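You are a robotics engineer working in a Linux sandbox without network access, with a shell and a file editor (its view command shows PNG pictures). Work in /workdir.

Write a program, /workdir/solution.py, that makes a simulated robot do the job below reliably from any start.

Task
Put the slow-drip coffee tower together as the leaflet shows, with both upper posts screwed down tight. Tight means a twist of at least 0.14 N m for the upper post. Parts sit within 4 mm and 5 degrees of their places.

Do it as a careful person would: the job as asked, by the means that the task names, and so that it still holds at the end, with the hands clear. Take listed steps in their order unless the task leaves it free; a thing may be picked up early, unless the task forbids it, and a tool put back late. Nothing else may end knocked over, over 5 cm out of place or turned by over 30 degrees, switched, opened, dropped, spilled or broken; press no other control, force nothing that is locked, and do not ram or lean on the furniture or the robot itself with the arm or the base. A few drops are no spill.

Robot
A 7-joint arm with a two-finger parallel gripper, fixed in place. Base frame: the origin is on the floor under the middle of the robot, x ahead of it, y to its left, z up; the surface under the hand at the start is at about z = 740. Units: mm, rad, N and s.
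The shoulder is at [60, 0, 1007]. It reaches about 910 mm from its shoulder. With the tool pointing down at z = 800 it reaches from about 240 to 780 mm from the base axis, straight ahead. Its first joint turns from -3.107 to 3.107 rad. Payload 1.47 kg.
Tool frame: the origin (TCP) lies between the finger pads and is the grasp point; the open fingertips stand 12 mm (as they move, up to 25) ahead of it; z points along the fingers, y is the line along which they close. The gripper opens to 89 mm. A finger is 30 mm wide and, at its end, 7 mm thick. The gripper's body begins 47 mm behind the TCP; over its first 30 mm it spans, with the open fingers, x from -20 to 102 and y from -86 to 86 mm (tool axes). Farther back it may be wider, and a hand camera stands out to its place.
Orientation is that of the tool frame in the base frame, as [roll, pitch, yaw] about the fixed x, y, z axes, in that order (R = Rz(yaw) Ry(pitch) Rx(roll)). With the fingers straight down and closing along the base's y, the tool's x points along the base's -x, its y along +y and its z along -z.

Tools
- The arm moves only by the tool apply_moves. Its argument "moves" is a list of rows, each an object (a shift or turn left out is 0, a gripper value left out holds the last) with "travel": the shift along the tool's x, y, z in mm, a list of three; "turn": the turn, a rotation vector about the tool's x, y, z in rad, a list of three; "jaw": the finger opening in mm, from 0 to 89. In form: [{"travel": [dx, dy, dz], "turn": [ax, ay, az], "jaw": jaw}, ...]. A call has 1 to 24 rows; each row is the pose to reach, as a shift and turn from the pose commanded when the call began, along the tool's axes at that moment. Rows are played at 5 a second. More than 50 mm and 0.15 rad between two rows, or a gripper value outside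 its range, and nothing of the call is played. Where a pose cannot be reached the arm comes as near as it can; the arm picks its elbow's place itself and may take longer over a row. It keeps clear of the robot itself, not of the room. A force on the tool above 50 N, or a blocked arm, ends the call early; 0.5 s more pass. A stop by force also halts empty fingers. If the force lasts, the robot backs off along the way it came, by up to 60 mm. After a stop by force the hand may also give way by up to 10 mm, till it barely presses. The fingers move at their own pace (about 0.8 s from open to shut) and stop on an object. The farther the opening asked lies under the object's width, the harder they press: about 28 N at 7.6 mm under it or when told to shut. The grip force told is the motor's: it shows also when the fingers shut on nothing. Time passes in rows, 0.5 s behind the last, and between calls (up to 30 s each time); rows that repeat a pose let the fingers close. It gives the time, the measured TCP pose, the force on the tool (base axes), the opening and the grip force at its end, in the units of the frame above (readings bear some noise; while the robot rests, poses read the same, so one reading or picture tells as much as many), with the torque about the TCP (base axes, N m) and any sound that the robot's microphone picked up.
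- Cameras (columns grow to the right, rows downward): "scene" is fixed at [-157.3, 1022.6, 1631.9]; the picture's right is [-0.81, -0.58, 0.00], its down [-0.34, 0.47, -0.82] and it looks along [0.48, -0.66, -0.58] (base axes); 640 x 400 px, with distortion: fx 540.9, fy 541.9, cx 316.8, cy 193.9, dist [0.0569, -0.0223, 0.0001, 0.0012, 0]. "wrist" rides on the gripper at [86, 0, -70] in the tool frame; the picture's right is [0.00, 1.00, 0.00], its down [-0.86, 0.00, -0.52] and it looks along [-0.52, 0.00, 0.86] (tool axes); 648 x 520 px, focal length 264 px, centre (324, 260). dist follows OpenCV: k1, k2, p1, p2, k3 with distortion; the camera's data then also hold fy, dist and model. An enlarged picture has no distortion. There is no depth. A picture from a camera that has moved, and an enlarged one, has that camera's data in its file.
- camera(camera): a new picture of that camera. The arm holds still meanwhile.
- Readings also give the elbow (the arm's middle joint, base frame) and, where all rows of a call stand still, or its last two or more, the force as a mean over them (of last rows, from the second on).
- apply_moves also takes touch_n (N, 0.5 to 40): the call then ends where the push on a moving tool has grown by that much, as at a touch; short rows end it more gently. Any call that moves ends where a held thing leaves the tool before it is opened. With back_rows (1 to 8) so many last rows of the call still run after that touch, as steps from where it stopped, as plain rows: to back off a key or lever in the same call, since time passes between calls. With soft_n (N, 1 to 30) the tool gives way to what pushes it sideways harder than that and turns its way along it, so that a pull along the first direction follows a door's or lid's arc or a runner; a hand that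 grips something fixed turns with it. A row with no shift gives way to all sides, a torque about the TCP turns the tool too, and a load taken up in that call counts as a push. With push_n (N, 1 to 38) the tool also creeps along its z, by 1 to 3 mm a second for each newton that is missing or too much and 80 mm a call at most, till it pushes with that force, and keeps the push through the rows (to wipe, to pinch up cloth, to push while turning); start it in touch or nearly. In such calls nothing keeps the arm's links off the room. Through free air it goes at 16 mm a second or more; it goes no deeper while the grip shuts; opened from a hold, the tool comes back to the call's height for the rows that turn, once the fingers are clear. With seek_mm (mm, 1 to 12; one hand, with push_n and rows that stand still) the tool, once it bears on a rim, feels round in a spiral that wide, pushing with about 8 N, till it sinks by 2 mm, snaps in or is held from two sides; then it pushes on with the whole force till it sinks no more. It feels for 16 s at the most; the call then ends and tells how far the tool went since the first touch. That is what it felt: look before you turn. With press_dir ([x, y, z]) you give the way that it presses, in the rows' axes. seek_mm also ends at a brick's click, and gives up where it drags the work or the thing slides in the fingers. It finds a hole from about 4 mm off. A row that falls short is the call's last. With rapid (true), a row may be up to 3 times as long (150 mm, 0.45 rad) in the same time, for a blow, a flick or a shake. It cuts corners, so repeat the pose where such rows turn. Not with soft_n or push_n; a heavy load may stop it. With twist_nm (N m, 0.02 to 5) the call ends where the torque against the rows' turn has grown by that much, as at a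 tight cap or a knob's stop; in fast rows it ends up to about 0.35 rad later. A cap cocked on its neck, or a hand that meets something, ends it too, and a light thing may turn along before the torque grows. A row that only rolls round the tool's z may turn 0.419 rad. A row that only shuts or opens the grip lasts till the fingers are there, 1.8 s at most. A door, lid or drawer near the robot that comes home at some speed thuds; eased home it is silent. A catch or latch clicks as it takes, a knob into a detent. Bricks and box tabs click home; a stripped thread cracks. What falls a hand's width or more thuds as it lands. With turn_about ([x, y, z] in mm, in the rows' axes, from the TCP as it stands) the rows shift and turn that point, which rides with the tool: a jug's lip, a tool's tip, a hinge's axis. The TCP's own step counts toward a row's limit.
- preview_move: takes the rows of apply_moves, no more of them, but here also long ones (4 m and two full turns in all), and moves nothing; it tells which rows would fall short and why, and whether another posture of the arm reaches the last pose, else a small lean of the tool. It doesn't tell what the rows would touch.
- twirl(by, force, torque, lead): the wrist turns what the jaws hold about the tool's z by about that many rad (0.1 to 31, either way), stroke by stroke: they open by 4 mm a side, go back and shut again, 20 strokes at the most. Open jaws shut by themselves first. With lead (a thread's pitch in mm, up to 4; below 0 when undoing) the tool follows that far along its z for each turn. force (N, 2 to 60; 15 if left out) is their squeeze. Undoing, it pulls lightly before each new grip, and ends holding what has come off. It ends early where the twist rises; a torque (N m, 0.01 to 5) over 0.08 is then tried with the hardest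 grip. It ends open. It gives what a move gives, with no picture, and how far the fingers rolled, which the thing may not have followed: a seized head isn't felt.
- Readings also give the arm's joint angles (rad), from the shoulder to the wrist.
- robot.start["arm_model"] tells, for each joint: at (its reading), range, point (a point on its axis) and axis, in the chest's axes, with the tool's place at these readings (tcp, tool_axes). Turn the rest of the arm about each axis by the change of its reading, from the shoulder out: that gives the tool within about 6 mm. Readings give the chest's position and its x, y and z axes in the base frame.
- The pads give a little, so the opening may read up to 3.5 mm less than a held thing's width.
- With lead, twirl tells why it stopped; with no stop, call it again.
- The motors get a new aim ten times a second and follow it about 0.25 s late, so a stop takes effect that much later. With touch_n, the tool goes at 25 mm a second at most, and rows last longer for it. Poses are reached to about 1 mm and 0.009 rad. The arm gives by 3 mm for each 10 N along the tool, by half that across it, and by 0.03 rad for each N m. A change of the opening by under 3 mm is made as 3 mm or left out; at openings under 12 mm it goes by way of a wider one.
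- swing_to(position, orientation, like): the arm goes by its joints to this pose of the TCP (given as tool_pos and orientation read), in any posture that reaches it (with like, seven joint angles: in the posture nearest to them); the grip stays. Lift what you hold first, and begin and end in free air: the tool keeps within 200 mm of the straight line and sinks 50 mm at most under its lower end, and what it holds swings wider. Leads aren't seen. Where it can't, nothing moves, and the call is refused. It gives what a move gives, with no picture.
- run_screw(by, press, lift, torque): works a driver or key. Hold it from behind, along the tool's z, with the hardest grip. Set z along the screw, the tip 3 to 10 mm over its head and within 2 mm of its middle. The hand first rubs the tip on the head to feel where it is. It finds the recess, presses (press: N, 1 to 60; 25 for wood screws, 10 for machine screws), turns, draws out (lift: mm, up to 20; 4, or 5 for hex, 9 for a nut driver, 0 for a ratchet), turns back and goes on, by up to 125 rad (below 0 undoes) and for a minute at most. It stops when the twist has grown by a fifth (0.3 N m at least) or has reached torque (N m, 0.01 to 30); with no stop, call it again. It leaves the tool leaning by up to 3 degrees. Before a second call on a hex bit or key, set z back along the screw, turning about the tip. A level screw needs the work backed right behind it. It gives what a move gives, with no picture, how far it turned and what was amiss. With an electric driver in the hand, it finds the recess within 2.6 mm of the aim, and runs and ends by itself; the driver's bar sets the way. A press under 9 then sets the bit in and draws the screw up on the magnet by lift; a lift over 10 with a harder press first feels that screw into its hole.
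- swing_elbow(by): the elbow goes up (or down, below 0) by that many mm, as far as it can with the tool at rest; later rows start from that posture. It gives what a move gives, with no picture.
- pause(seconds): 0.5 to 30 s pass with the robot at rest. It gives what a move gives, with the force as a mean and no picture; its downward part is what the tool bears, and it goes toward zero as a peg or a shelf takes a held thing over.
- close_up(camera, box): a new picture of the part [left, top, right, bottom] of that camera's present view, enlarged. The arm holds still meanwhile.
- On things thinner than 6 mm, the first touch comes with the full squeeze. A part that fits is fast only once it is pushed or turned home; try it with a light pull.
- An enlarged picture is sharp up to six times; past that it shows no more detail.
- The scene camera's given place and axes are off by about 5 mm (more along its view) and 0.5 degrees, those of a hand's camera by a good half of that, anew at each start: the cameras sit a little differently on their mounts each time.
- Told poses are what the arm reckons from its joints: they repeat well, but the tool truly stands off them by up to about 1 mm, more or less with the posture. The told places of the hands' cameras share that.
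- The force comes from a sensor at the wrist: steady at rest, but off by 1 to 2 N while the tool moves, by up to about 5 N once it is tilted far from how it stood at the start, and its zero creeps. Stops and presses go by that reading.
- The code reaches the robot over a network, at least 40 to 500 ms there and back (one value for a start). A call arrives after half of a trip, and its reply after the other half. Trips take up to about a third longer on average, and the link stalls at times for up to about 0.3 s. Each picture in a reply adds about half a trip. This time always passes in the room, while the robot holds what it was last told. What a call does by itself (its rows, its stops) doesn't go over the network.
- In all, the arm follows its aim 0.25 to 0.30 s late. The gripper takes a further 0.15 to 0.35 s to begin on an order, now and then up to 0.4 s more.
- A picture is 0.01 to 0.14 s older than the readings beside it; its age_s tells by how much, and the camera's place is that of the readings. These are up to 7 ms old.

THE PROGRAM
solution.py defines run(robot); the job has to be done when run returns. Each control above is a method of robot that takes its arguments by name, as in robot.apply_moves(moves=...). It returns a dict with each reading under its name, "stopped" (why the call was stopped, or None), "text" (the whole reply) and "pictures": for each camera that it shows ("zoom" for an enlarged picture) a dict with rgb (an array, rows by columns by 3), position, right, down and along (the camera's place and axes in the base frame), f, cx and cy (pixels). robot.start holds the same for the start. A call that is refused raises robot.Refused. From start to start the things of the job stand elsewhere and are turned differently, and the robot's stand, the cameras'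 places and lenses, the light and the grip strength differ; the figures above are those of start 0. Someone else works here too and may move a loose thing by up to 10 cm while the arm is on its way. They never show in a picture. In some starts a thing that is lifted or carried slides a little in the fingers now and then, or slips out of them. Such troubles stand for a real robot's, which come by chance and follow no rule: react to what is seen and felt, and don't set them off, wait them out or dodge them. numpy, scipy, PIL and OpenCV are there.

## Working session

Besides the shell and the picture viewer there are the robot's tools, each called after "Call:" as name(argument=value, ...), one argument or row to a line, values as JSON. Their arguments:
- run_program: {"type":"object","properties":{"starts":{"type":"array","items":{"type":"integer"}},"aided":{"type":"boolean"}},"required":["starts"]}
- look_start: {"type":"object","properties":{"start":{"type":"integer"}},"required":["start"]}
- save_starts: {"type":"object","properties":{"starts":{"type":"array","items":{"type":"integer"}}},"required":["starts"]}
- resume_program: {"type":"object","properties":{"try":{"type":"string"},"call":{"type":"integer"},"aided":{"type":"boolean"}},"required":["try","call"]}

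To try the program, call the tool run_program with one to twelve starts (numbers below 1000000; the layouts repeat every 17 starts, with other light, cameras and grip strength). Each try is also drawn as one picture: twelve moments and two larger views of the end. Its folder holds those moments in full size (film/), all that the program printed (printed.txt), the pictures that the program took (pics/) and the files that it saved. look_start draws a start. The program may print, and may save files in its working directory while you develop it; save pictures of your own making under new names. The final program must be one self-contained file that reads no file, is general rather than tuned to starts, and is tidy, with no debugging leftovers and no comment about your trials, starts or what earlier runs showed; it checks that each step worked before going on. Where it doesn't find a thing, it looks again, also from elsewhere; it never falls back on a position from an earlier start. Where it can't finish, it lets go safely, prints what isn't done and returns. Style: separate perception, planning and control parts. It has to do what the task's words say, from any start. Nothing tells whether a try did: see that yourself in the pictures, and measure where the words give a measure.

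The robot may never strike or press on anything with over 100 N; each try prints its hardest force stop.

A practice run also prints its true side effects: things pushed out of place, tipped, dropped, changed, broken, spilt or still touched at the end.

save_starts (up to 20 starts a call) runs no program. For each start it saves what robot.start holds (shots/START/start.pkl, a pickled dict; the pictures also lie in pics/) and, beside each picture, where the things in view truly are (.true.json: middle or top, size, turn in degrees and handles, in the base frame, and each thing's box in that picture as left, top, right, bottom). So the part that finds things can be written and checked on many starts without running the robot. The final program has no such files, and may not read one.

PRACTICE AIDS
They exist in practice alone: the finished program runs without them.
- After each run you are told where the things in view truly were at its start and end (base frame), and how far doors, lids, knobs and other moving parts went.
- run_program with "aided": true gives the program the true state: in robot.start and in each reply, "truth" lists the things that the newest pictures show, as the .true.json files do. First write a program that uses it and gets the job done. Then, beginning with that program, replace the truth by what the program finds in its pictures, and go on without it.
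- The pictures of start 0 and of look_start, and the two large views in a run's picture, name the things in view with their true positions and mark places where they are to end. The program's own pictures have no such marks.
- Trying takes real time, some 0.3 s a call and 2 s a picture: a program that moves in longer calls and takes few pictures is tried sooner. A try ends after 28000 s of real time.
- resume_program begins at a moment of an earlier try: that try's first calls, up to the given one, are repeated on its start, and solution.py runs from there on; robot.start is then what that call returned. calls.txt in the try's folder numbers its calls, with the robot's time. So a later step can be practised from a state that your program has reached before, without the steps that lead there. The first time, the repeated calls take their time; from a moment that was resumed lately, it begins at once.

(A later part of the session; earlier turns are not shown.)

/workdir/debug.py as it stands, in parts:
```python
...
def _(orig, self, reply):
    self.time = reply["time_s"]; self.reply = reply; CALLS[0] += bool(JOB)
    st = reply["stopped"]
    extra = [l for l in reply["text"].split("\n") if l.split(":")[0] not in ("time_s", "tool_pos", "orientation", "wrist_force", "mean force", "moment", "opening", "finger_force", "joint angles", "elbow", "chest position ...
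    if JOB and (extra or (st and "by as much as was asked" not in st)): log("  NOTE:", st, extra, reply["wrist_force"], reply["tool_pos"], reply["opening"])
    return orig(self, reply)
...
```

```bash
cd /workdir; for s in 0 1 2 3 4 5 6 7; do echo == $s; grep -E "plate|review|TROUBLE|SLID|NOTE|gone" runs/013_start$s/log.txt | grep -v "fingers rolled" | cut -c1-210; done
```

```text
== 0
[6 1 c3]   NOTE: None ["joints allow a turn about the tool's z of: [3.491, -3.84]"] [0.6, -0.7, 0.7] [450.2, 0.7, 1181.8] 88.7
[8 1 c5]   NOTE: None ["joints allow a turn about the tool's z of: [1.222, -3.84]"] [0.3, -1.0, 0.6] [413.7, 164.9, 1181.8] 88.7
[10 1 c7]   NOTE: None ["joints allow a turn about the tool's z of: [1.222, -3.84]"] [0.2, -0.3, 0.7] [311.0, 299.2, 1180.3] 88.7
[11 1 c9]   NOTE: None ["joints allow a turn about the tool's z of: [1.047, -3.84]"] [-0.2, -0.3, 0.3] [161.5, 377.1, 1180.7] 88.7
[21 5 c11]   NOTE: None ["joints allow a turn about the tool's z of: [2.269, -4.538]"] [-0.2, -0.5, 0.1] [449.9, 232.7, 1049.1] 88.7
[24 5 c12]   NOTE: None ["joints allow a turn about the tool's z of: [0.698, -5.236]"] [-0.3, -0.4, -0.2] [523.0, 73.7, 974.5] 88.7
[28 5 c14]   NOTE: None ["joints allow a turn about the tool's z of: [2.269, -3.665]"] [-0.3, -0.2, 0.1] [522.7, 74.2, 975.6] 88.7
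[32 6 c16]   NOTE: None ["joints allow a turn about the tool's z of: [3.665, -2.269]"] [-0.6, -0.3, 0.4] [522.6, 74.2, 975.5] 88.7
[35 6 c18]   NOTE: None ["joints allow a turn about the tool's z of: [5.236, -0.873]"] [-0.2, 0.2, 0.0] [522.8, 74.1, 975.4] 88.7
[40 6 c20]   NOTE: None ["joints allow a turn about the tool's z of: [2.094, -3.142]"] [-0.1, -0.3, 0.2] [437.6, 178.5, 945.7] 88.7
[43 6 c22]   NOTE: None ["joints allow a turn about the tool's z of: [0.524, -3.84]"] [0.6, -0.4, 0.8] [385.7, 152.4, 918.9] 88.7
[44 6 c23]   NOTE: None ['out of reach, approached as far as the arm can: row 1'] [0.7, -0.5, 0.8] [385.3, 152.9, 918.8] 88.7
[48 6 c25]   NOTE: None ["joints allow a turn about the tool's z of: [3.142, -2.967]"] [0.0, -0.1, 0.2] [475.0, -52.2, 945.1] 88.7
[51 8 c27]   NOTE: None ["joints allow a turn about the tool's z of: [3.142, -2.967]"] [-0.3, -0.2, 0.1] [475.0, -52.0, 945.1] 0.0
[55 8 c28]   NOTE: None ["joints allow a turn about the tool's z of: [1.92, -5.061]"] [0.1, -0.4, 0.1] [521.9, 73.7, 808.5] 0.0
[56 8 c29]   NOTE: None ["joints allow a turn about the tool's z of: [2.443, -5.061]"] [-0.2, -0.3, 0.4] [521.8, 73.7, 784.1] 0.0
[59 8 c30]   NOTE: stopped in row 11: the force on the tool changed by as much as was asked; the commanded pose now lies on the row's line, as far along as the tool got ["joints allow a turn about the tool's z 
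[60 8 c31]   NOTE: None ["joints allow a turn about the tool's z of: [1.92, -5.061]"] [-0.3, 0.0, 0.0] [522.3, 73.7, 797.5] 0.0
[60 8 c31] plate felt 740.14 seen 739.31
[68 14 c32]   NOTE: None ["joints allow a turn about the tool's z of: [1.92, -5.061]"] [-0.2, -0.3, -0.2] [522.2, 73.9, 821.3] 0.0
[71 14 c33]   NOTE: None ["joints allow a turn about the tool's z of: [3.142, -3.142]"] [-0.6, 0.6, -0.3] [593.5, -92.8, 1063.9] 0.0
[75 15 c35]   NOTE: None ["joints allow a turn about the tool's z of: [2.094, -4.014]"] [0.5, -0.3, 0.4] [418.5, -14.2, 1026.0] 0.0
[79 15 c37]   NOTE: None ["joints allow a turn about the tool's z of: [4.014, -4.014]"] [0.3, 0.0, 0.2] [246.8, -308.0, 1025.3] 0.0
[80 15 c38]   NOTE: None ['out of reach, approached as far as the arm can: row 1'] [0.6, -0.1, 0.1] [247.0, -307.3, 1025.2] 0.0
[84 15 c40]   NOTE: None ["joints allow a turn about the tool's z of: [3.491, -2.967]"] [-0.4, -0.2, 0.0] [402.7, -420.8, 1063.9] 0.0
[88 16 c42]   NOTE: None ["joints allow a turn about the tool's z of: [3.316, -2.967]"] [-0.5, 0.3, -0.2] [551.9, -108.4, 1065.6] 0.0
[92 16 c44]   NOTE: None ["joints allow a turn about the tool's z of: [3.316, -4.189]"] [0.2, -0.5, 0.5] [358.2, -118.7, 1029.4] 0.0
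[96 16 c46]   NOTE: None ["joints allow a turn about the tool's z of: [1.047, -4.363]"] [0.5, 0.0, 0.2] [305.3, 208.2, 1029.8] 0.0
[100 17 c48]   NOTE: None ["joints allow a turn about the tool's z of: [2.967, -3.665]"] [-0.4, 0.2, -0.2] [490.9, 262.1, 1064.6] 0.0
[102 17 c50]   NOTE: None ["joints allow a turn about the tool's z of: [3.142, -3.665]"] [-1.1, 0.1, -0.3] [569.8, 151.4, 1050.1] 0.0
[106 17 c52]   NOTE: None ["joints allow a turn about the tool's z of: [0.698, -4.014]"] [0.4, -0.8, 0.8] [395.6, 109.1, 1011.1] 0.0
[110 17 c54]   NOTE: None ["joints allow a turn about the tool's z of: [0.698, -3.84]"] [0.4, -0.7, 0.8] [231.1, 308.5, 1010.0] 0.0
[111 17 c55]   NOTE: None ['out of reach, approached as far as the arm can: row 1'] [0.1, -0.7, 0.5] [231.6, 308.0, 1010.3] 0.0
[115 18 c57]   NOTE: None ["joints allow a turn about the tool's z of: [2.967, -3.316]"] [0.4, -0.3, 0.3] [307.9, 472.2, 1050.1] 0.0
[115 38 c58] review 0 views 12-23 base [522.23  73.84 740.15] mount [-2.47  0.97 -2.98] missing []
[138 39 c59]   NOTE: None ["joints allow a turn about the tool's z of: [2.967, -3.316]"] [0.2, -0.3, 0.4] [307.7, 472.1, 1051.0] 65.6
[144 40 c60]   NOTE: None ["joints allow a turn about the tool's z of: [3.142, -3.84]"] [-0.4, -0.1, 0.4] [452.9, 28.7, 978.8] 65.6
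[147 40 c61]   NOTE: None ["joints allow a turn about the tool's z of: [4.363, -3.665]"] [-0.2, -0.1, 0.1] [278.2, -170.5, 886.8] 65.6
[148 40 c62]   NOTE: None ['out of reach, approached as far as the arm can: row 1'] [0.1, -0.2, 0.4] [278.4, -170.4, 886.8] 65.6
[150 40 c64]   NOTE: None ["joints allow a turn about the tool's z of: [3.142, -3.84]"] [-0.2, -0.1, 0.6] [369.6, -128.8, 837.0] 65.6
[153 40 c66]   NOTE: None ["joints allow a turn about the tool's z of: [2.967, -3.142]"] [-0.2, 0.1, 0.2] [369.6, -129.2, 794.1] 65.6
[155 40 c67]   NOTE: None ["joints allow a turn about the tool's z of: [2.967, -3.142]"] [0.4, 0.1, 0.1] [369.7, -129.7, 794.7] 52.9
[156 40 c68]   NOTE: None ["joints allow a turn about the tool's z of: [3.142, -3.84]"] [-0.3, 0.1, -0.4] [370.1, -129.4, 816.6] 52.9
[158 40 c69]   NOTE: None ["joints allow a turn about the tool's z of: [4.014, -3.84]"] [-0.3, 0.0, -0.4] [369.6, -129.3, 916.8] 52.9
[162 40 c70]   NOTE: None ["joints allow a turn about the tool's z of: [2.967, -3.142]"] [-0.3, -0.2, -0.8] [459.3, 150.4, 930.7] 52.9
[164 40 c71]   NOTE: None ["joints allow a turn about the tool's z of: [2.967, -3.142]"] [0.0, 0.0, -0.3] [459.0, 149.7, 830.1] 52.9
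[166 41 c73]   NOTE: None ["joints allow a turn about the tool's z of: [3.316, -2.967]"] [-0.4, -0.1, -0.7] [531.4, 63.8, 829.5] 52.9
[168 41 c76]   NOTE: None ["joints allow a turn about the tool's z of: [3.142, -2.967]"] [0.0, -0.3, -0.4] [482.1, 52.3, 835.0] 52.9
[170 41 c77]   NOTE: None ["joints allow a turn about the tool's z of: [3.142, -2.967]"] [-0.3, -0.1, -0.5] [482.8, 52.7, 810.0] 52.9
[171 42 c79]   NOTE: None ["joints allow a turn about the tool's z of: [3.142, -2.967]"] [-0.4, 0.0, -0.6] [483.0, 52.4, 809.3] 52.9
[174 42 c80]   NOTE: stopped in row 12: the force on the tool changed by as much as was asked; the commanded pose now lies on the row's line, as far along as the tool got ["joints allow a turn about the tool's 
[176 42 c81]   NOTE: None ["joints allow a turn about the tool's z of: [3.316, -2.967]"] [-0.5, -0.4, 0.2] [482.9, 52.5, 796.6] 66.0
[178 42 c82]   NOTE: None ["joints allow a turn about the tool's z of: [3.142, -2.967]"] [-0.2, 0.0, 0.0] [482.4, 52.5, 839.8] 66.0
[180 42 c84]   NOTE: None ["joints allow a turn about the tool's z of: [3.142, -2.967]"] [0.0, 0.0, 0.1] [482.4, 52.5, 839.5] 66.0
[182 43 c85]   NOTE: None ["joints allow a turn about the tool's z of: [3.665, -2.967]"] [-0.1, 0.2, 0.4] [359.0, 148.7, 844.4] 66.0
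[184 43 c87]   NOTE: None ["joints allow a turn about the tool's z of: [2.967, -2.967]"] [-0.3, 0.4, 0.1] [368.7, 248.3, 836.8] 66.0
[187 43 c89]   NOTE: None ["joints allow a turn about the tool's z of: [2.967, -3.142]"] [-0.2, 0.0, 0.2] [369.5, 248.4, 796.6] 66.0
[189 43 c90]   NOTE: None ["joints allow a turn about the tool's z of: [2.967, -3.142]"] [-0.5, 0.2, 0.3] [369.4, 248.4, 796.9] 53.6
[190 43 c91]   NOTE: None ["joints allow a turn about the tool's z of: [2.967, -2.967]"] [-0.4, -0.3, -0.2] [368.7, 248.1, 818.4] 53.6
[194 44 c92]   NOTE: None ["joints allow a turn about the tool's z of: [2.793, -3.491]"] [-0.3, 0.1, -0.5] [476.0, 42.5, 981.5] 53.6
[197 44 c94]   NOTE: None ["joints allow a turn about the tool's z of: [2.443, -3.665]"] [0.0, -0.2, -0.4] [509.7, 180.3, 871.8] 53.6
[200 45 c97]   NOTE: None ["joints allow a turn about the tool's z of: [2.793, -3.665]"] [-0.1, -0.2, -0.5] [562.6, 94.6, 835.9] 53.6
[202 45 c98]   NOTE: None ["joints allow a turn about the tool's z of: [3.316, -4.189]"] [0.1, -0.2, -0.3] [562.3, 94.1, 811.5] 53.6
[203 45 c100]   NOTE: None ["joints allow a turn about the tool's z of: [3.316, -4.189]"] [0.1, -0.3, -0.1] [562.5, 94.3, 811.9] 53.6
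[206 45 c101]   NOTE: stopped in row 12: the force on the tool changed by as much as was asked; the commanded pose now lies on the row's line, as far along as the tool got ["joints allow a turn about the tool's
[207 45 c102]   NOTE: None ["joints allow a turn about the tool's z of: [3.316, -4.189]"] [-0.3, 0.1, 0.4] [562.9, 94.8, 798.7] 66.0
[210 45 c103]   NOTE: None ["joints allow a turn about the tool's z of: [2.793, -4.189]"] [-0.3, 0.4, 0.2] [562.6, 94.8, 839.7] 66.0
[222 56 c105]   NOTE: None ["joints allow a turn about the tool's z of: [2.793, -4.189]"] [-0.1, 0.3, 0.5] [562.6, 94.8, 839.6] 68.9
[228 57 c106]   NOTE: None ["joints allow a turn about the tool's z of: [3.316, -3.491]"] [-0.5, -0.2, 0.3] [300.8, -252.2, 816.9] 68.9
[230 57 c108]   NOTE: None ["joints allow a turn about the tool's z of: [3.142, -2.967]"] [-0.1, -0.5, 0.3] [395.4, -220.7, 809.7] 68.9
[232 57 c110]   NOTE: None ["joints allow a turn about the tool's z of: [3.316, -2.967]"] [-0.2, -0.3, 0.3] [395.9, -221.0, 781.4] 68.9
[234 57 c111]   NOTE: None ["joints allow a turn about the tool's z of: [3.316, -2.967]"] [-0.2, -0.2, 0.2] [395.9, -220.9, 781.5] 55.3
[236 57 c112]   NOTE: None ["joints allow a turn about the tool's z of: [3.142, -2.967]"] [0.3, -0.1, -0.1] [395.8, -221.1, 804.0] 55.3
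[237 57 c113]   NOTE: None ["joints allow a turn about the tool's z of: [3.142, -2.793]"] [-0.2, -0.3, -0.5] [395.8, -221.5, 828.2] 55.3
[240 57 c114]   NOTE: None ["joints allow a turn about the tool's z of: [3.316, -2.793]"] [0.1, -0.2, -0.1] [503.8, -45.3, 855.9] 55.3
[241 58 c116]   NOTE: None ["joints allow a turn about the tool's z of: [3.316, -2.618]"] [-0.2, 0.0, -0.5] [503.8, -45.6, 906.5] 55.3
[243 58 c117]   NOTE: None ["joints allow a turn about the tool's z of: [3.316, -3.316]"] [-0.1, -0.5, 0.0] [399.3, 107.2, 905.4] 55.3
[244 58 c118]   NOTE: None ["joints allow a turn about the tool's z of: [3.142, -3.142]"] [-0.2, -0.1, 0.0] [399.7, 107.5, 855.9] 55.3
[247 58 c121]   NOTE: None ["joints allow a turn about the tool's z of: [3.316, -3.316]"] [0.0, -0.1, -0.3] [399.6, 107.2, 906.1] 55.3
[248 58 c122]   NOTE: None ["joints allow a turn about the tool's z of: [3.142, -2.967]"] [-0.4, -0.1, -0.3] [483.4, 51.5, 909.3] 55.3
[250 58 c123]   NOTE: None ["joints allow a turn about the tool's z of: [3.142, -2.967]"] [-0.2, -0.3, 0.0] [483.1, 52.9, 859.8] 55.3
[251 58 c124]   NOTE: None ["joints allow a turn about the tool's z of: [3.142, -2.967]"] [0.0, -0.3, -0.3] [483.6, 52.3, 835.0] 55.3
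[253 59 c126]   NOTE: None ["joints allow a turn about the tool's z of: [3.142, -2.967]"] [0.0, -0.1, 0.0] [483.5, 52.3, 834.7] 55.3
[256 59 c127]   NOTE: stopped in row 12: the force on the tool changed by as much as was asked; the commanded pose now lies on the row's line, as far along as the tool got ["joints allow a turn about the tool's
[257 59 c128]   NOTE: None ["joints allow a turn about the tool's z of: [3.142, -2.967]"] [-0.3, -0.5, 0.3] [483.7, 52.2, 821.6] 68.3
[259 59 c129]   NOTE: None ["joints allow a turn about the tool's z of: [3.142, -2.967]"] [-0.3, -0.4, 0.5] [482.9, 52.2, 850.7] 68.3
[269 68 c131]   NOTE: None ["joints allow a turn about the tool's z of: [3.142, -2.967]"] [-0.3, -0.2, 0.6] [482.9, 52.2, 850.4] 68.3
[273 68 c132]   NOTE: None ["joints allow a turn about the tool's z of: [2.967, -3.84]"] [-0.5, -0.1, 0.6] [267.6, 414.2, 842.8] 68.3
[274 68 c133]   NOTE: None ["joints allow a turn about the tool's z of: [2.967, -3.84]"] [-0.1, -0.2, 0.3] [267.2, 413.7, 817.5] 68.3
[275 68 c135]   NOTE: None ["joints allow a turn about the tool's z of: [3.665, -3.665]"] [-0.1, -0.1, 0.2] [365.6, 434.6, 809.5] 68.3
[278 68 c137]   NOTE: None ["joints allow a turn about the tool's z of: [3.665, -3.665]"] [0.0, -0.3, 0.3] [365.1, 434.9, 781.6] 68.3
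[280 68 c138]   NOTE: None ["joints allow a turn about the tool's z of: [3.665, -3.665]"] [0.0, -0.1, 0.3] [365.0, 434.6, 781.9] 55.9
[281 68 c139]   NOTE: None ["joints allow a turn about the tool's z of: [3.665, -3.665]"] [0.0, 0.1, -0.3] [365.5, 434.6, 804.1] 55.9
[283 69 c140]   NOTE: None ["joints allow a turn about the tool's z of: [3.142, -3.665]"] [0.1, -0.1, -0.5] [364.9, 434.9, 879.2] 55.9
[288 69 c141]   NOTE: None ["joints allow a turn about the tool's z of: [3.316, -2.967]"] [-0.2, -0.5, -0.1] [573.9, -4.8, 880.7] 55.9
[289 69 c142]   NOTE: None ["joints allow a turn about the tool's z of: [3.316, -3.491]"] [0.0, -0.3, -0.1] [574.6, -4.5, 855.5] 55.9
[291 69 c144]   NOTE: None ["joints allow a turn about the tool's z of: [3.316, -2.967]"] [0.0, -0.5, -0.5] [574.3, -4.7, 879.7] 55.9
[293 69 c145]   NOTE: None ["joints allow a turn about the tool's z of: [2.967, -3.316]"] [0.0, -0.5, 0.2] [522.0, 125.7, 880.3] 55.9
[294 69 c146]   NOTE: None ["joints allow a turn about the tool's z of: [2.967, -3.316]"] [-0.3, -0.2, 0.1] [521.8, 125.5, 854.7] 55.9
[296 69 c149]   NOTE: None ["joints allow a turn about the tool's z of: [3.142, -3.84]"] [-0.4, -0.4, -0.2] [562.2, 94.3, 859.1] 55.9
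[297 69 c150]   NOTE: None ["joints allow a turn about the tool's z of: [3.142, -3.84]"] [0.1, -0.1, -0.2] [562.1, 93.9, 834.5] 55.9
[298 69 c152]   NOTE: None ["joints allow a turn about the tool's z of: [3.142, -3.84]"] [0.1, 0.0, -0.1] [562.1, 94.0, 834.4] 55.9
[302 69 c153]   NOTE: stopped in row 12: the force on the tool changed by as much as was asked; the commanded pose now lies on the row's line, as far along as the tool got ["joints allow a turn about the tool's
[303 69 c154]   NOTE: None ["joints allow a turn about the tool's z of: [3.142, -3.84]"] [-0.2, -0.4, 0.1] [561.8, 93.9, 821.8] 68.0
[304 69 c155]   NOTE: None ["joints allow a turn about the tool's z of: [3.142, -3.84]"] [-0.2, -0.1, 0.2] [561.7, 94.4, 851.0] 68.0
[307 71 c157]   NOTE: None ["joints allow a turn about the tool's z of: [3.142, -3.84]"] [-0.2, -0.2, -0.1] [561.8, 94.3, 850.8] 62.1
[309 71 c158]   NOTE: None ["joints allow a turn about the tool's z of: [2.967, -3.142]"] [0.2, -0.1, 0.3] [561.8, 94.5, 901.0] 62.1
[313 71 c159]   NOTE: None ["joints allow a turn about the tool's z of: [4.363, -2.269]"] [0.0, -0.3, 0.3] [610.6, 300.0, 905.9] 62.1
[314 71 c160]   NOTE: None ["joints allow a turn about the tool's z of: [4.363, -2.443]"] [0.0, -0.2, 0.3] [611.0, 300.0, 856.0] 62.1
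[315 71 c162]   NOTE: None ["joints allow a turn about the tool's z of: [4.363, -2.443]"] [-0.1, -0.8, 0.3] [610.0, 299.8, 881.9] 62.1
[317 71 c163]   NOTE: None ["joints allow a turn about the tool's z of: [4.189, -2.443]"] [-0.1, -0.6, -0.1] [610.7, 400.2, 883.0] 62.1
< truncated lines 114-2315 >
...-2.967]"] [0.2, 0.2, -0.2] [375.4, 384.4, 955.8] 19.5
[414 147 c203]   NOTE: None ["joints allow a turn about the tool's z of: [3.142, -2.793]"] [0.5, 0.1, 0.0] [374.9, 384.4, 930.2] 19.5
[415 147 c205]   NOTE: None ["joints allow a turn about the tool's z of: [3.142, -2.793]"] [0.4, 0.2, 0.0] [375.1, 384.4, 930.7] 19.5
[418 147 c206]   NOTE: stopped in row 11: the force on the tool changed by as much as was asked; the commanded pose now lies on the row's line, as far along as the tool got ["joints allow a turn about the tool'
[420 147 c207]   NOTE: stopped in row 7: the force on the tool changed by as much as was asked; the commanded pose now lies on the row's line, as far along as the tool got ["joints allow a turn about the tool's
[422 147 c208]   NOTE: stopped in row 4: the force on the tool changed by as much as was asked; the commanded pose now lies on the row's line, as far along as the tool got ["joints allow a turn about the tool's
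[423 147 c209]   NOTE: None ["joints allow a turn about the tool's z of: [3.142, -2.793]"] [0.5, 0.1, 0.5] [374.6, 383.8, 914.0] 32.5
[427 147 c210]   NOTE: None ["joints allow a turn about the tool's z of: [3.316, -2.967]"] [0.2, 0.0, 0.2] [364.5, 368.8, 983.3] 32.5
[428 147 c212]   NOTE: None ["joints allow a turn about the tool's z of: [3.316, -2.967]"] [0.3, 0.2, 0.2] [364.6, 368.7, 983.3] 32.5
[430 147 c213]   NOTE: None ["joints allow a turn about the tool's z of: [3.316, -2.967]"] [0.3, 0.1, 0.4] [364.3, 368.0, 1008.6] 32.5
[432 147 c214]   NOTE: None ["joints allow a turn about the tool's z of: [2.967, -2.967]"] [0.2, 0.1, -0.3] [375.6, 385.3, 984.8] 32.5
[436 147 c215]   NOTE: None ["joints allow a turn about the tool's z of: [3.142, -2.967]"] [0.2, 0.2, -0.1] [375.1, 385.0, 904.8] 32.5
[544 147 c218]   NOTE: None ["joints allow a turn about the tool's z of: [2.793, -3.316]"] [-0.1, 0.0, -0.1] [374.9, 385.4, 900.3] 32.5
[548 147 c219]   NOTE: None ["joints allow a turn about the tool's z of: [2.793, -3.316]"] [0.2, -0.2, -0.2] [374.7, 385.2, 994.8] 32.5
[550 147 c220]   NOTE: None ["joints allow a turn about the tool's z of: [2.967, -2.967]"] [0.3, -0.1, -0.2] [374.9, 385.2, 994.5] 32.5
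[552 148 c221]   NOTE: None ["joints allow a turn about the tool's z of: [2.793, -3.316]"] [0.1, -0.1, 0.0] [294.9, 446.9, 1014.2] 32.5
[554 148 c223]   NOTE: None ["joints allow a turn about the tool's z of: [3.491, -2.967]"] [0.1, -0.1, -0.1] [314.5, 305.7, 1014.6] 32.5
[558 150 c225]   NOTE: None ["joints allow a turn about the tool's z of: [3.491, -2.967]"] [0.0, 0.0, 0.2] [314.2, 306.3, 1014.3] 32.5
[562 150 c226]   NOTE: None ["joints allow a turn about the tool's z of: [2.967, -4.014]"] [0.2, 0.8, 0.6] [656.9, 256.5, 905.5] 32.5
[565 150 c228]   NOTE: None ["joints allow a turn about the tool's z of: [3.142, -3.84]"] [-0.1, 0.8, 0.3] [703.2, 181.3, 919.9] 32.5
[566 150 c229]   NOTE: None ["joints allow a turn about the tool's z of: [3.142, -3.84]"] [-0.1, 0.6, 0.3] [703.0, 181.6, 894.8] 32.5
[571 150 c231]   NOTE: None ["joints allow a turn about the tool's z of: [3.142, -4.014]"] [0.0, 0.9, 0.3] [720.5, 180.0, 826.8] 32.5
[572 150 c232]   NOTE: None ["joints allow a turn about the tool's z of: [3.142, -4.014]"] [0.0, 0.5, 0.3] [720.6, 179.8, 826.7] 19.5
[574 150 c233]   NOTE: None ["joints allow a turn about the tool's z of: [3.142, -3.84]"] [-0.1, 0.4, -0.3] [720.7, 179.6, 849.1] 19.5
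[576 150 c234]   NOTE: None ["joints allow a turn about the tool's z of: [2.967, -3.84]"] [0.0, 0.5, -0.4] [720.3, 180.2, 923.8] 19.5
[580 150 c235]   NOTE: None ["joints allow a turn about the tool's z of: [3.142, -3.491]"] [0.5, 0.0, -0.1] [453.0, 588.8, 950.7] 19.5
[583 151 c237]   NOTE: None ["joints allow a turn about the tool's z of: [3.491, -3.142]"] [-0.3, 0.5, 0.1] [613.8, 471.3, 951.1] 19.5
[586 151 c240]   NOTE: None ["joints allow a turn about the tool's z of: [3.316, -3.316]"] [0.4, -0.1, -0.1] [534.8, 531.5, 956.2] 19.5
[588 151 c241]   NOTE: None ["joints allow a turn about the tool's z of: [3.316, -3.316]"] [0.3, 0.0, 0.0] [534.7, 531.9, 930.5] 19.5
[590 151 c243]   NOTE: None ["joints allow a turn about the tool's z of: [3.316, -3.316]"] [0.3, 0.1, 0.2] [534.5, 530.8, 931.3] 19.5
[594 151 c244]   NOTE: stopped in row 15: the force on the tool changed by as much as was asked; the commanded pose now lies on the row's line, as far along as the tool got ["joints allow a turn about the tool'
[595 151 c245]   NOTE: stopped in row 4: the force on the tool changed by as much as was asked; the commanded pose now lies on the row's line, as far along as the tool got ["joints allow a turn about the tool's
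[596 151 c246]   NOTE: None ["joints allow a turn about the tool's z of: [3.316, -3.316]"] [0.0, 0.1, 0.8] [534.9, 530.4, 914.0] 32.5
[600 151 c247]   NOTE: None ["joints allow a turn about the tool's z of: [3.316, -3.316]"] [0.3, 0.0, 0.5] [524.3, 516.2, 982.6] 32.5
[600 152 c248] TROUBLE there is no room to turn a post [524.3 516.2 982.6] 32.5
[602 152 c249]   NOTE: None ["joints allow a turn about the tool's z of: [3.316, -3.316]"] [0.3, 0.0, 0.4] [523.9, 516.0, 1007.2] 32.5
[607 152 c250]   NOTE: None ["joints allow a turn about the tool's z of: [1.92, -3.84]"] [0.4, 0.5, 0.7] [321.9, 291.0, 1180.8] 32.5
[611 152 c251]   NOTE: None ["joints allow a turn about the tool's z of: [3.142, -3.316]"] [0.3, -0.6, 0.4] [616.3, 373.5, 968.0] 32.5
[615 152 c253]   NOTE: None ["joints allow a turn about the tool's z of: [3.491, -4.014]"] [0.4, 0.7, 1.2] [495.3, 328.8, 931.5] 32.5
[619 152 c255]   NOTE: None ["joints allow a turn about the tool's z of: [2.443, -4.014]"] [0.6, 0.4, 0.8] [338.3, 469.6, 931.3] 32.5
[624 153 c257]   NOTE: None ["joints allow a turn about the tool's z of: [2.967, -3.316]"] [-0.1, 0.8, 0.1] [369.0, 594.3, 967.5] 32.5
[625 153 c258]   NOTE: None ['out of reach, approached as far as the arm can: row 1'] [0.2, 0.6, 0.0] [369.4, 594.2, 967.6] 32.5
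[625 153 c259] review 2 views 75-78 base [455.1  458.54 738.9 ] mount [ 0.97 -1.17 -7.36] missing []
[625 153 c259] TROUBLE there is no room to turn a post [369.4 594.2 967.6] 32.5
[630 154 c260]   NOTE: None ["joints allow a turn about the tool's z of: [2.443, -3.84]"] [0.2, 0.1, 0.8] [240.8, 346.7, 1180.4] 32.5
[633 154 c261]   NOTE: None ["joints allow a turn about the tool's z of: [2.967, -3.316]"] [-0.1, 0.4, -0.3] [499.7, 378.5, 1047.6] 32.5
[638 154 c263]   NOTE: None ["joints allow a turn about the tool's z of: [2.618, -3.84]"] [0.5, 1.3, 1.2] [373.9, 252.0, 1008.1] 32.5
[641 154 c265]   NOTE: None ["joints allow a turn about the tool's z of: [2.793, -3.84]"] [0.4, 1.4, 1.1] [461.9, 3.9, 1006.7] 32.5
[646 155 c267]   NOTE: None ["joints allow a turn about the tool's z of: [3.316, -2.967]"] [0.3, -0.4, 0.1] [640.0, -14.6, 1046.7] 32.5
[649 155 c269]   NOTE: None ["joints allow a turn about the tool's z of: [3.316, -2.967]"] [0.1, -0.6, 0.1] [562.9, 266.6, 1048.0] 32.5
[654 155 c271]   NOTE: None ["joints allow a turn about the tool's z of: [3.665, -3.84]"] [0.3, 0.9, 1.4] [399.1, 193.9, 1007.5] 32.5
[657 155 c273]   NOTE: None ["joints allow a turn about the tool's z of: [2.793, -3.84]"] [0.8, 0.3, 1.3] [200.2, 365.0, 1008.2] 32.5
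[662 156 c275]   NOTE: None ["joints allow a turn about the tool's z of: [2.967, -3.491]"] [0.2, 0.8, -0.1] [246.6, 538.0, 1047.7] 32.5
[665 156 c277]   NOTE: None ["joints allow a turn about the tool's z of: [3.142, -3.316]"] [0.1, -0.6, -0.2] [393.9, 521.1, 1045.7] 32.5
[666 156 c278]   NOTE: None ['out of reach, approached as far as the arm can: row 1'] [0.2, -0.3, -0.1] [393.9, 521.0, 1046.0] 32.5
[671 156 c280]   NOTE: None ["joints allow a turn about the tool's z of: [2.443, -3.84]"] [0.6, 0.3, 1.1] [283.2, 381.8, 1007.0] 32.5
[675 156 c282]   NOTE: None ["joints allow a turn about the tool's z of: [0.175, -3.84]"] [0.7, -0.3, 1.2] [23.4, 441.0, 1007.8] 32.5
[676 156 c283]   NOTE: None ['out of reach, approached as far as the arm can: row 1'] [0.7, -0.3, 1.3] [23.6, 441.3, 1007.4] 32.5
[681 157 c285]   NOTE: None ["joints allow a turn about the tool's z of: [2.967, -3.316]"] [0.2, 0.4, 0.5] [-16.6, 614.4, 1047.1] 32.5
[682 157 c286]   NOTE: None ['out of reach, approached as far as the arm can: row 1'] [0.3, 0.4, 0.5] [-16.5, 614.6, 1046.7] 32.5
[682 159 c287] review 4 views 79-90 base [455.39 458.6  738.79] mount [ 0.97 -1.17 -7.36] missing []
[682 159 c287] TROUBLE there is no room to turn a post [ -16.5  614.6 1046.7] 32.5
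    if len(TROUBLES) > 7 or (len(TROUBLES) > 2 and len(set(TROUBLES[-3:])) == 1): raise RuntimeError("too many troubles")
== 7
[6 1 c3]   NOTE: None ["joints allow a turn about the tool's z of: [1.92, -3.84]"] [-0.1, -0.5, 0.6] [449.6, 1.4, 1180.3] 88.8
[9 1 c5]   NOTE: None ["joints allow a turn about the tool's z of: [1.222, -3.84]"] [-0.1, -0.3, 0.6] [413.9, 165.1, 1180.9] 88.8
[11 1 c7]   NOTE: None ["joints allow a turn about the tool's z of: [1.222, -3.84]"] [-0.1, 0.5, 0.2] [310.6, 299.7, 1181.0] 88.8
[14 1 c9]   NOTE: None ["joints allow a turn about the tool's z of: [1.047, -3.84]"] [-0.3, 0.5, 0.1] [161.1, 377.3, 1180.6] 88.8
[25 6 c11]   NOTE: None ["joints allow a turn about the tool's z of: [0.698, -4.712]"] [0.1, -0.7, -0.3] [413.7, 222.7, 1020.9] 88.8
[28 6 c12]   NOTE: None ["joints allow a turn about the tool's z of: [1.571, -5.236]"] [-0.1, -0.1, 0.0] [448.9, 141.8, 975.2] 88.8
[30 6 c13]   NOTE: None ['out of reach, approached as far as the arm can: row 1'] [-0.1, 0.1, -0.1] [449.0, 141.8, 975.0] 88.8
[34 7 c15]   NOTE: None ["joints allow a turn about the tool's z of: [3.142, -3.84]"] [0.1, 0.0, -0.2] [449.4, 142.3, 975.3] 88.8
[38 7 c17]   NOTE: None ["joints allow a turn about the tool's z of: [4.538, -2.269]"] [-0.1, -0.1, 0.0] [450.0, 141.8, 974.9] 88.8
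[42 7 c19]   NOTE: None ["joints allow a turn about the tool's z of: [6.109, -0.873]"] [-0.3, 0.1, -0.2] [449.7, 141.8, 975.0] 88.8
[48 7 c21]   NOTE: None ["joints allow a turn about the tool's z of: [4.014, -2.967]"] [0.0, 0.3, 0.3] [425.6, 13.2, 948.5] 88.8
[50 7 c22]   NOTE: None ["joints allow a turn about the tool's z of: [4.014, -2.967]"] [-0.1, 0.2, 0.0] [425.1, 11.8, 947.1] 88.8
[53 7 c24]   NOTE: None ["joints allow a turn about the tool's z of: [1.396, -3.316]"] [-0.1, -0.5, -0.1] [322.7, 213.9, 936.1] 88.8
[54 7 c25]   NOTE: None ['out of reach, approached as far as the arm can: row 1'] [-0.3, -0.4, 0.1] [323.0, 214.0, 936.5] 88.8
[57 7 c27]   NOTE: None ["joints allow a turn about the tool's z of: [3.142, -3.316]"] [0.0, -0.4, -0.2] [347.0, 225.8, 947.5] 88.8
[60 9 c29]   NOTE: None ["joints allow a turn about the tool's z of: [3.142, -3.316]"] [0.0, -0.3, -0.2] [347.0, 225.8, 947.5] 0.0
[63 9 c30]   NOTE: None ["joints allow a turn about the tool's z of: [3.84, -2.269]"] [-0.2, -0.1, -0.2] [453.1, 142.8, 808.3] 0.0
[65 9 c31]   NOTE: None ["joints allow a turn about the tool's z of: [4.538, -2.443]"] [-0.2, -0.1, 0.1] [453.1, 143.0, 783.2] 0.0
[68 9 c32]   NOTE: stopped in row 11: the force on the tool changed by as much as was asked; the commanded pose now lies on the row's line, as far along as the tool got ["joints allow a turn about the tool's z 
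[70 9 c33]   NOTE: None ["joints allow a turn about the tool's z of: [3.84, -2.443]"] [-0.1, -0.1, 0.0] [453.0, 143.1, 796.7] 0.0
[70 9 c33] plate felt 740.24 seen 738.85
[77 15 c34]   NOTE: None ["joints allow a turn about the tool's z of: [3.84, -2.269]"] [0.1, -0.1, 0.0] [453.2, 143.1, 821.9] 0.0
[82 15 c35]   NOTE: None ["joints allow a turn about the tool's z of: [3.142, -3.142]"] [0.0, -0.1, -0.7] [537.8, -41.3, 1066.3] 0.0
[86 15 c37]   NOTE: None ["joints allow a turn about the tool's z of: [2.443, -4.363]"] [0.1, -0.6, 0.1] [355.7, 27.9, 1030.9] 0.0
[91 15 c39]   NOTE: None ["joints allow a turn about the tool's z of: [0.175, -4.363]"] [-0.5, -0.6, 0.1] [202.7, -259.3, 1032.3] 0.0
[92 15 c40]   NOTE: None ['out of reach, approached as far as the arm can: row 1'] [-0.1, -0.4, -0.2] [202.9, -259.4, 1032.3] 0.0
[97 16 c42]   NOTE: None ["joints allow a turn about the tool's z of: [3.84, -2.793]"] [-0.3, 0.5, -0.1] [361.9, -371.5, 1065.8] 0.0
[98 16 c43]   NOTE: None ['out of reach, approached as far as the arm can: row 1'] [-0.3, 0.3, -0.4] [361.5, -371.6, 1066.1] 0.0
[103 16 c45]   NOTE: None ["joints allow a turn about the tool's z of: [3.84, -2.967]"] [0.1, 0.4, -0.3] [518.2, -24.1, 1068.1] 0.0
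[107 16 c47]   NOTE: None ["joints allow a turn about the tool's z of: [1.745, -4.363]"] [-0.3, -0.2, -0.2] [328.4, -70.1, 1032.8] 0.0
[112 16 c49]   NOTE: None ["joints allow a turn about the tool's z of: [2.269, -4.363]"] [-0.1, -0.5, -0.1] [215.0, 229.4, 1033.4] 0.0
[117 17 c51]   NOTE: None ["joints allow a turn about the tool's z of: [2.967, -3.142]"] [-0.1, -0.7, -0.7] [387.2, 321.5, 1067.3] 0.0
[120 17 c53]   NOTE: None ["joints allow a turn about the tool's z of: [3.142, -2.967]"] [-0.4, 0.4, -0.4] [545.5, 215.2, 1051.5] 0.0
[125 17 c55]   NOTE: None ["joints allow a turn about the tool's z of: [2.793, -4.014]"] [-0.5, 0.5, 0.2] [376.9, 149.5, 1010.3] 0.0
[129 18 c57]   NOTE: None ["joints allow a turn about the tool's z of: [2.618, -3.84]"] [-0.4, 0.2, 0.1] [189.8, 325.7, 1011.2] 0.0
[130 18 c58]   NOTE: None ['out of reach, approached as far as the arm can: row 1'] [-0.4, 0.2, 0.4] [190.3, 325.6, 1010.9] 0.0
[135 18 c60]   NOTE: None ["joints allow a turn about the tool's z of: [2.967, -3.316]"] [-0.2, -0.7, -0.1] [244.4, 498.8, 1050.2] 0.0
[135 186 c61] review 0 views 12-23 base [452.56 142.94 739.97] mount [-3.21 -2.15 -0.67] missing []
[167 195 c62]   NOTE: None ["joints allow a turn about the tool's z of: [2.967, -3.316]"] [-0.1, -0.6, -0.2] [244.5, 498.5, 1050.3] 66.1
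[173 195 c63]   NOTE: None ["joints allow a turn about the tool's z of: [1.92, -4.363]"] [0.0, -1.5, -0.5] [437.6, 94.7, 1009.9] 66.1
[177 195 c64]   NOTE: None ["joints allow a turn about the tool's z of: [1.222, -5.411]"] [0.0, -1.7, -0.7] [315.1, -141.0, 931.9] 66.1
[180 195 c66]   NOTE: None ["joints allow a turn about the tool's z of: [0.698, -5.585]"] [0.0, -1.9, -0.3] [316.3, -12.0, 848.7] 66.1
[182 195 c67]   NOTE: None ["joints allow a turn about the tool's z of: [0.524, -5.585]"] [-0.1, -1.7, -0.5] [316.7, -11.9, 823.0] 66.1
[186 195 c69]   NOTE: None ["joints allow a turn about the tool's z of: [0.349, -5.585]"] [-0.4, -1.7, -0.5] [316.7, -41.7, 786.7] 66.1
[188 195 c70]   NOTE: None ["joints allow a turn about the tool's z of: [0.349, -5.585]"] [-0.1, -1.6, -0.4] [317.2, -41.2, 786.6] 53.2
[189 195 c71]   NOTE: None ["joints allow a turn about the tool's z of: [0.524, -5.585]"] [-0.2, -1.6, -1.2] [317.2, -40.8, 809.0] 53.2
[189 195 c71] TROUBLE there is no clear way for the hand [317.2 -40.8 809. ] 53.2
[189 196 c72] TROUBLE there is no clear way for the hand [317.2 -40.8 809. ] 53.2
[189 196 c73] TROUBLE there is no clear way for the hand [317.2 -40.8 809. ] 53.2
    if len(TROUBLES) > 7 or (len(TROUBLES) > 2 and len(set(TROUBLES[-3:])) == 1): raise RuntimeError("too many troubles")
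```

```bash
cd /workdir && sed -i 's/"chest axes", "stopped")\]/"chest axes", "stopped", "joints allow a turn about the tool'"'"'s z of") and not l.endswith("can: row 1")]/' debug.py && for s in 0 1 2 3 4 5 6 7; do sed -i '/NOTE: None \["joints allow[^"]*"\] /d; /NOTE: None \[.out of reach, approached as far as the arm can: row 1.\]/d; /NOTE: stopped in row [0-9]*: the force on the tool changed by as much/d' runs/013_start$s/log.txt;  echo == $s; grep -E "plate|review|TROUBLE|SLID|NOTE|gone" runs/013_start$s/log.txt | grep -v -E "fingers rolled|len.TROUB" | cut -c1-170 | head -24; done
```

```text
== 0
[60 8 c31] plate felt 740.14 seen 739.31
[115 38 c58] review 0 views 12-23 base [522.23  73.84 740.15] mount [-2.47  0.97 -2.98] missing []
[593 80 c280] TROUBLE a post does not go into its place [618.4 124.8 930.8] 19.6
[630 82 c298] review 2 views 87-90 base [522.64  73.65 740.87] mount [-2.47  0.97 -2.98] missing []
[698 86 c348] TROUBLE a post does not go into its place [619.3 124.7 930.4] 19.6
[736 88 c367] review 4 views 106-109 base [522.5   73.68 740.67] mount [-2.47  0.97 -2.98] missing []
[1100 111 c528] TROUBLE a base is not where it was [618.5  43.9 988.6] 50.0
[1134 114 c544] review 6 views 152-155 base [522.64  73.63 740.26] mount [-2.47  0.97 -2.98] missing []
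[1159 116 c558] TROUBLE a base is not where it was [617.9  43.8 988.5] 50.0
[1193 119 c574] review 8 views 161-164 base [522.58  73.66 740.43] mount [-2.47  0.97 -2.98] missing []
[1219 121 c588] TROUBLE a base is not where it was [618.1  44.5 989.2] 50.0
== 1
[66 9 c31] plate felt 739.94 seen 739.31
[131 114 c61] review 0 views 12-23 base [410.75 456.11 739.82] mount [-0.38  0.8   1.88] missing ['server']
[300 168 c131] review 1 views 24-55 base [411.19 455.86 739.96] mount [-0.38  0.8   1.88] missing ['server']
[383 175 c159] review 2 views 56-67 base [410.77 456.04 739.72] mount [-0.38  0.8   1.88] missing []
[842 204 c350] TROUBLE there is no room to turn a post [480.6 511.3 984.9] 32.5
[865 206 c360] review 4 views 119-122 base [411.01 456.29 740.1 ] mount [-0.38  0.8   1.88] missing []
[865 206 c360] TROUBLE there is no room to turn a post [323.6 583.9 969.5] 32.5
[921 212 c387] review 6 views 123-134 base [410.81 456.56 740.54] mount [-0.38  0.8   1.88] missing []
[921 217 c387] TROUBLE no server can be reached [ -84.1  590.6 1048.2] 32.5
[989 223 c416] review 8 views 135-146 base [410.81 456.7  740.32] mount [-0.38  0.8   1.88] missing []
[989 230 c416] TROUBLE no server can be reached [ -85.   590.9 1047.7] 32.5
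[1062 236 c445] review 10 views 147-158 base [410.77 456.64 740.4 ] mount [-0.38  0.8   1.88] missing []
[1062 242 c445] TROUBLE no server can be reached [ -83.9  591.4 1048.6] 32.5
== 2
[73 9 c32] plate felt 740.64 seen 740.28
[131 31 c58] review 0 views 12-23 base [607.54 176.93 740.41] mount [-0.68 -3.42  4.27] missing []
[994 102 c348] TROUBLE no shelf can be reached [544.9 179.7 938.1] 23.6
[1020 104 c359] review 2 views 105-108 base [607.67 177.19 740.82] mount [-0.68 -3.42  4.27] missing []
[1020 106 c359] TROUBLE no shelf can be reached [506.4 333.4 987.3] 23.6
[1079 113 c385] review 4 views 109-120 base [607.74 177.19 740.64] mount [-0.68 -3.42  4.27] missing []
[1079 118 c385] TROUBLE no server can be reached [ 355.3  518.6 1030.8] 23.6
[1144 124 c411] review 6 views 121-132 base [607.56 177.17 740.11] mount [-0.68 -3.42  4.27] missing []
[1144 125 c411] TROUBLE no funnel can be reached [ 355.6  518.4 1030.7] 23.6
[1205 131 c437] review 8 views 133-144 base [607.52 177.09 740.38] mount [-0.68 -3.42  4.27] missing []
[1205 137 c437] TROUBLE no server can be reached [ 356.5  518.2 1030.5] 23.6
[1270 143 c463] review 10 views 145-156 base [607.62 177.12 740.63] mount [-0.68 -3.42  4.27] missing []
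[1270 148 c463] TROUBLE no server can be reached [ 357.   518.7 1031.2] 23.6
[1335 154 c489] review 12 views 157-168 base [607.71 177.07 740.55] mount [-0.68 -3.42  4.27] missing []
[1335 159 c489] TROUBLE no server can be reached [ 356.1  518.4 1029.9] 23.6
== 3
[63 8 c32] plate felt 740.04 seen 739.53
[121 110 c60] review 0 views 12-23 base [520.27 133.81 739.98] mount [ 1.41 -1.43  5.96] missing []
[874 154 c388] TROUBLE a base is not where it was [501.5 232.3 990.1] 50.0
[909 202 c405] review 2 views 114-117 base [519.94 133.98 740.36] mount [ 1.41 -1.43  5.96] missing ['server']
[909 202 c405]     gone server [475.3 125.4 774.1] tilt 0.0 score 0.00
[985 279 c430] review 3 views 118-129 base [520.35 134.03 740.37] mount [ 1.41 -1.43  5.96] missing ['server']
[985 279 c430]     gone server [565.5 143.  773.7] tilt 0.0 score 0.00
[1141 359 c501] review 4 views 130-161 base [520.1  133.91 740.49] mount [ 1.41 -1.43  5.96] missing ['server']
[1216 430 c528] review 5 views 162-173 base [520.26 133.98 740.44] mount [ 1.41 -1.43  5.96] missing ['server']
[1216 430 c528] TROUBLE no server is to be found [ 325.   529.1 1054.5] 61.9
[1302 501 c558] review 7 views 174-185 base [520.27 133.94 740.22] mount [ 1.41 -1.43  5.96] missing ['server']
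[1460 582 c631] review 8 views 186-217 base [520.38 133.9  740.48] mount [ 1.41 -1.43  5.96] missing ['server']
[1535 655 c658] review 9 views 218-229 base [520.12 133.94 740.61] mount [ 1.41 -1.43  5.96] missing ['server']
[1535 655 c658] TROUBLE no server is to be found [ 325.4  529.8 1055.4] 61.9
[1621 728 c687] review 11 views 230-241 base [520.33 134.02 740.57] mount [ 1.41 -1.43  5.96] missing ['server']
[1776 810 c757] review 12 views 242-273 base [520.28 134.01 740.6 ] mount [ 1.41 -1.43  5.96] missing ['server']
[1851 882 c784] review 13 views 274-285 base [520.12 134.03 740.53] mount [ 1.41 -1.43  5.96] missing ['server']
[1851 882 c784] TROUBLE no server is to be found [ 325.6  529.6 1055. ] 61.9
== 4
[65 9 c33] plate felt 740.74 seen 739.92
[123 37 c61] review 0 views 12-23 base [487.72 326.31 740.45] mount [ 2.04 -2.67  0.26] missing []
[798 83 c316] TROUBLE a spreader is not where it was [763.3  67.2 821.1] 24.0
[820 85 c326] review 2 views 93-96 base [487.71 325.94 741.12] mount [ 2.04 -2.67  0.26] missing []
[820 85 c326]     gone spreader [763.6  67.6 759.8] tilt 27.9 score 0.59
[935 96 c397] TROUBLE a base is not where it was [560.9 257.6 989. ] 50.0
[972 100 c414] review 4 views 116-119 base [487.45 326.15 740.79] mount [ 2.04 -2.67  0.26] missing []
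[998 101 c428] TROUBLE a base is not where it was [562.  259.2 989.6] 50.0
[1038 105 c447] review 6 views 125-128 base [487.5  326.33 740.73] mount [ 2.04 -2.67  0.26] missing []
[1066 107 c461] TROUBLE a base is not where it was [ 554.6  400.5 1030.6] 50.0
== 5
[66 9 c31] plate felt 740.14 seen 738.94
[136 173 c63] review 0 views 12-23 base [376.96 432.75 739.92] mount [ 0.57 -2.56 -2.58] missing ['server']
[299 226 c133] review 1 views 24-55 base [377.17 432.83 740.15] mount [ 0.57 -2.56 -2.58] missing ['server']
[380 273 c161] review 2 views 56-67 base [376.94 432.94 740.02] mount [ 0.57 -2.56 -2.58] missing ['server']
[450 275 c185] TROUBLE no server is to be found [341.7 405.  838.3] 65.7
[468 311 c194] review 4 views 75-78 base [376.98 432.87 739.95] mount [ 0.57 -2.56 -2.58] missing ['server']
[553 366 c221] review 5 views 79-90 base [377.18 433.   740.06] mount [ 0.57 -2.56 -2.58] missing ['server']
[716 430 c290] review 6 views 91-122 base [377.09 432.87 740.19] mount [ 0.57 -2.56 -2.58] missing ['server']
[798 488 c318] review 7 views 123-134 base [377.09 432.85 739.83] mount [ 0.57 -2.56 -2.58] missing ['server']
[798 488 c318] TROUBLE no server is to be found [ -83.4  557.  1038.6] 65.7
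[890 544 c346] review 9 views 135-146 base [377.01 433.03 739.9 ] mount [ 0.57 -2.56 -2.58] missing ['server']
[1056 607 c417] review 10 views 147-178 base [377.3  432.75 740.21] mount [ 0.57 -2.56 -2.58] missing ['server']
[1138 666 c445] review 11 views 179-190 base [377.1  432.88 740.13] mount [ 0.57 -2.56 -2.58] missing ['server']
[1138 666 c445] TROUBLE no server is to be found [ -84.8  556.8 1037.9] 65.7
== 6
[70 10 c33] plate felt 738.94 seen 738.2
[128 122 c59] review 0 views 12-23 base [455.12 458.51 738.88] mount [ 0.97 -1.17 -7.36] missing []
[600 152 c248] TROUBLE there is no room to turn a post [524.3 516.2 982.6] 32.5
[625 153 c259] review 2 views 75-78 base [455.1  458.54 738.9 ] mount [ 0.97 -1.17 -7.36] missing []
[625 153 c259] TROUBLE there is no room to turn a post [369.4 594.2 967.6] 32.5
[682 159 c287] review 4 views 79-90 base [455.39 458.6  738.79] mount [ 0.97 -1.17 -7.36] missing []
[682 159 c287] TROUBLE there is no room to turn a post [ -16.5  614.6 1046.7] 32.5
== 7
[70 9 c33] plate felt 740.24 seen 738.85
[135 186 c61] review 0 views 12-23 base [452.56 142.94 739.97] mount [-3.21 -2.15 -0.67] missing []
[189 195 c71] TROUBLE there is no clear way for the hand [317.2 -40.8 809. ] 53.2
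[189 196 c72] TROUBLE there is no clear way for the hand [317.2 -40.8 809. ] 53.2
[189 196 c73] TROUBLE there is no clear way for the hand [317.2 -40.8 809. ] 53.2
```

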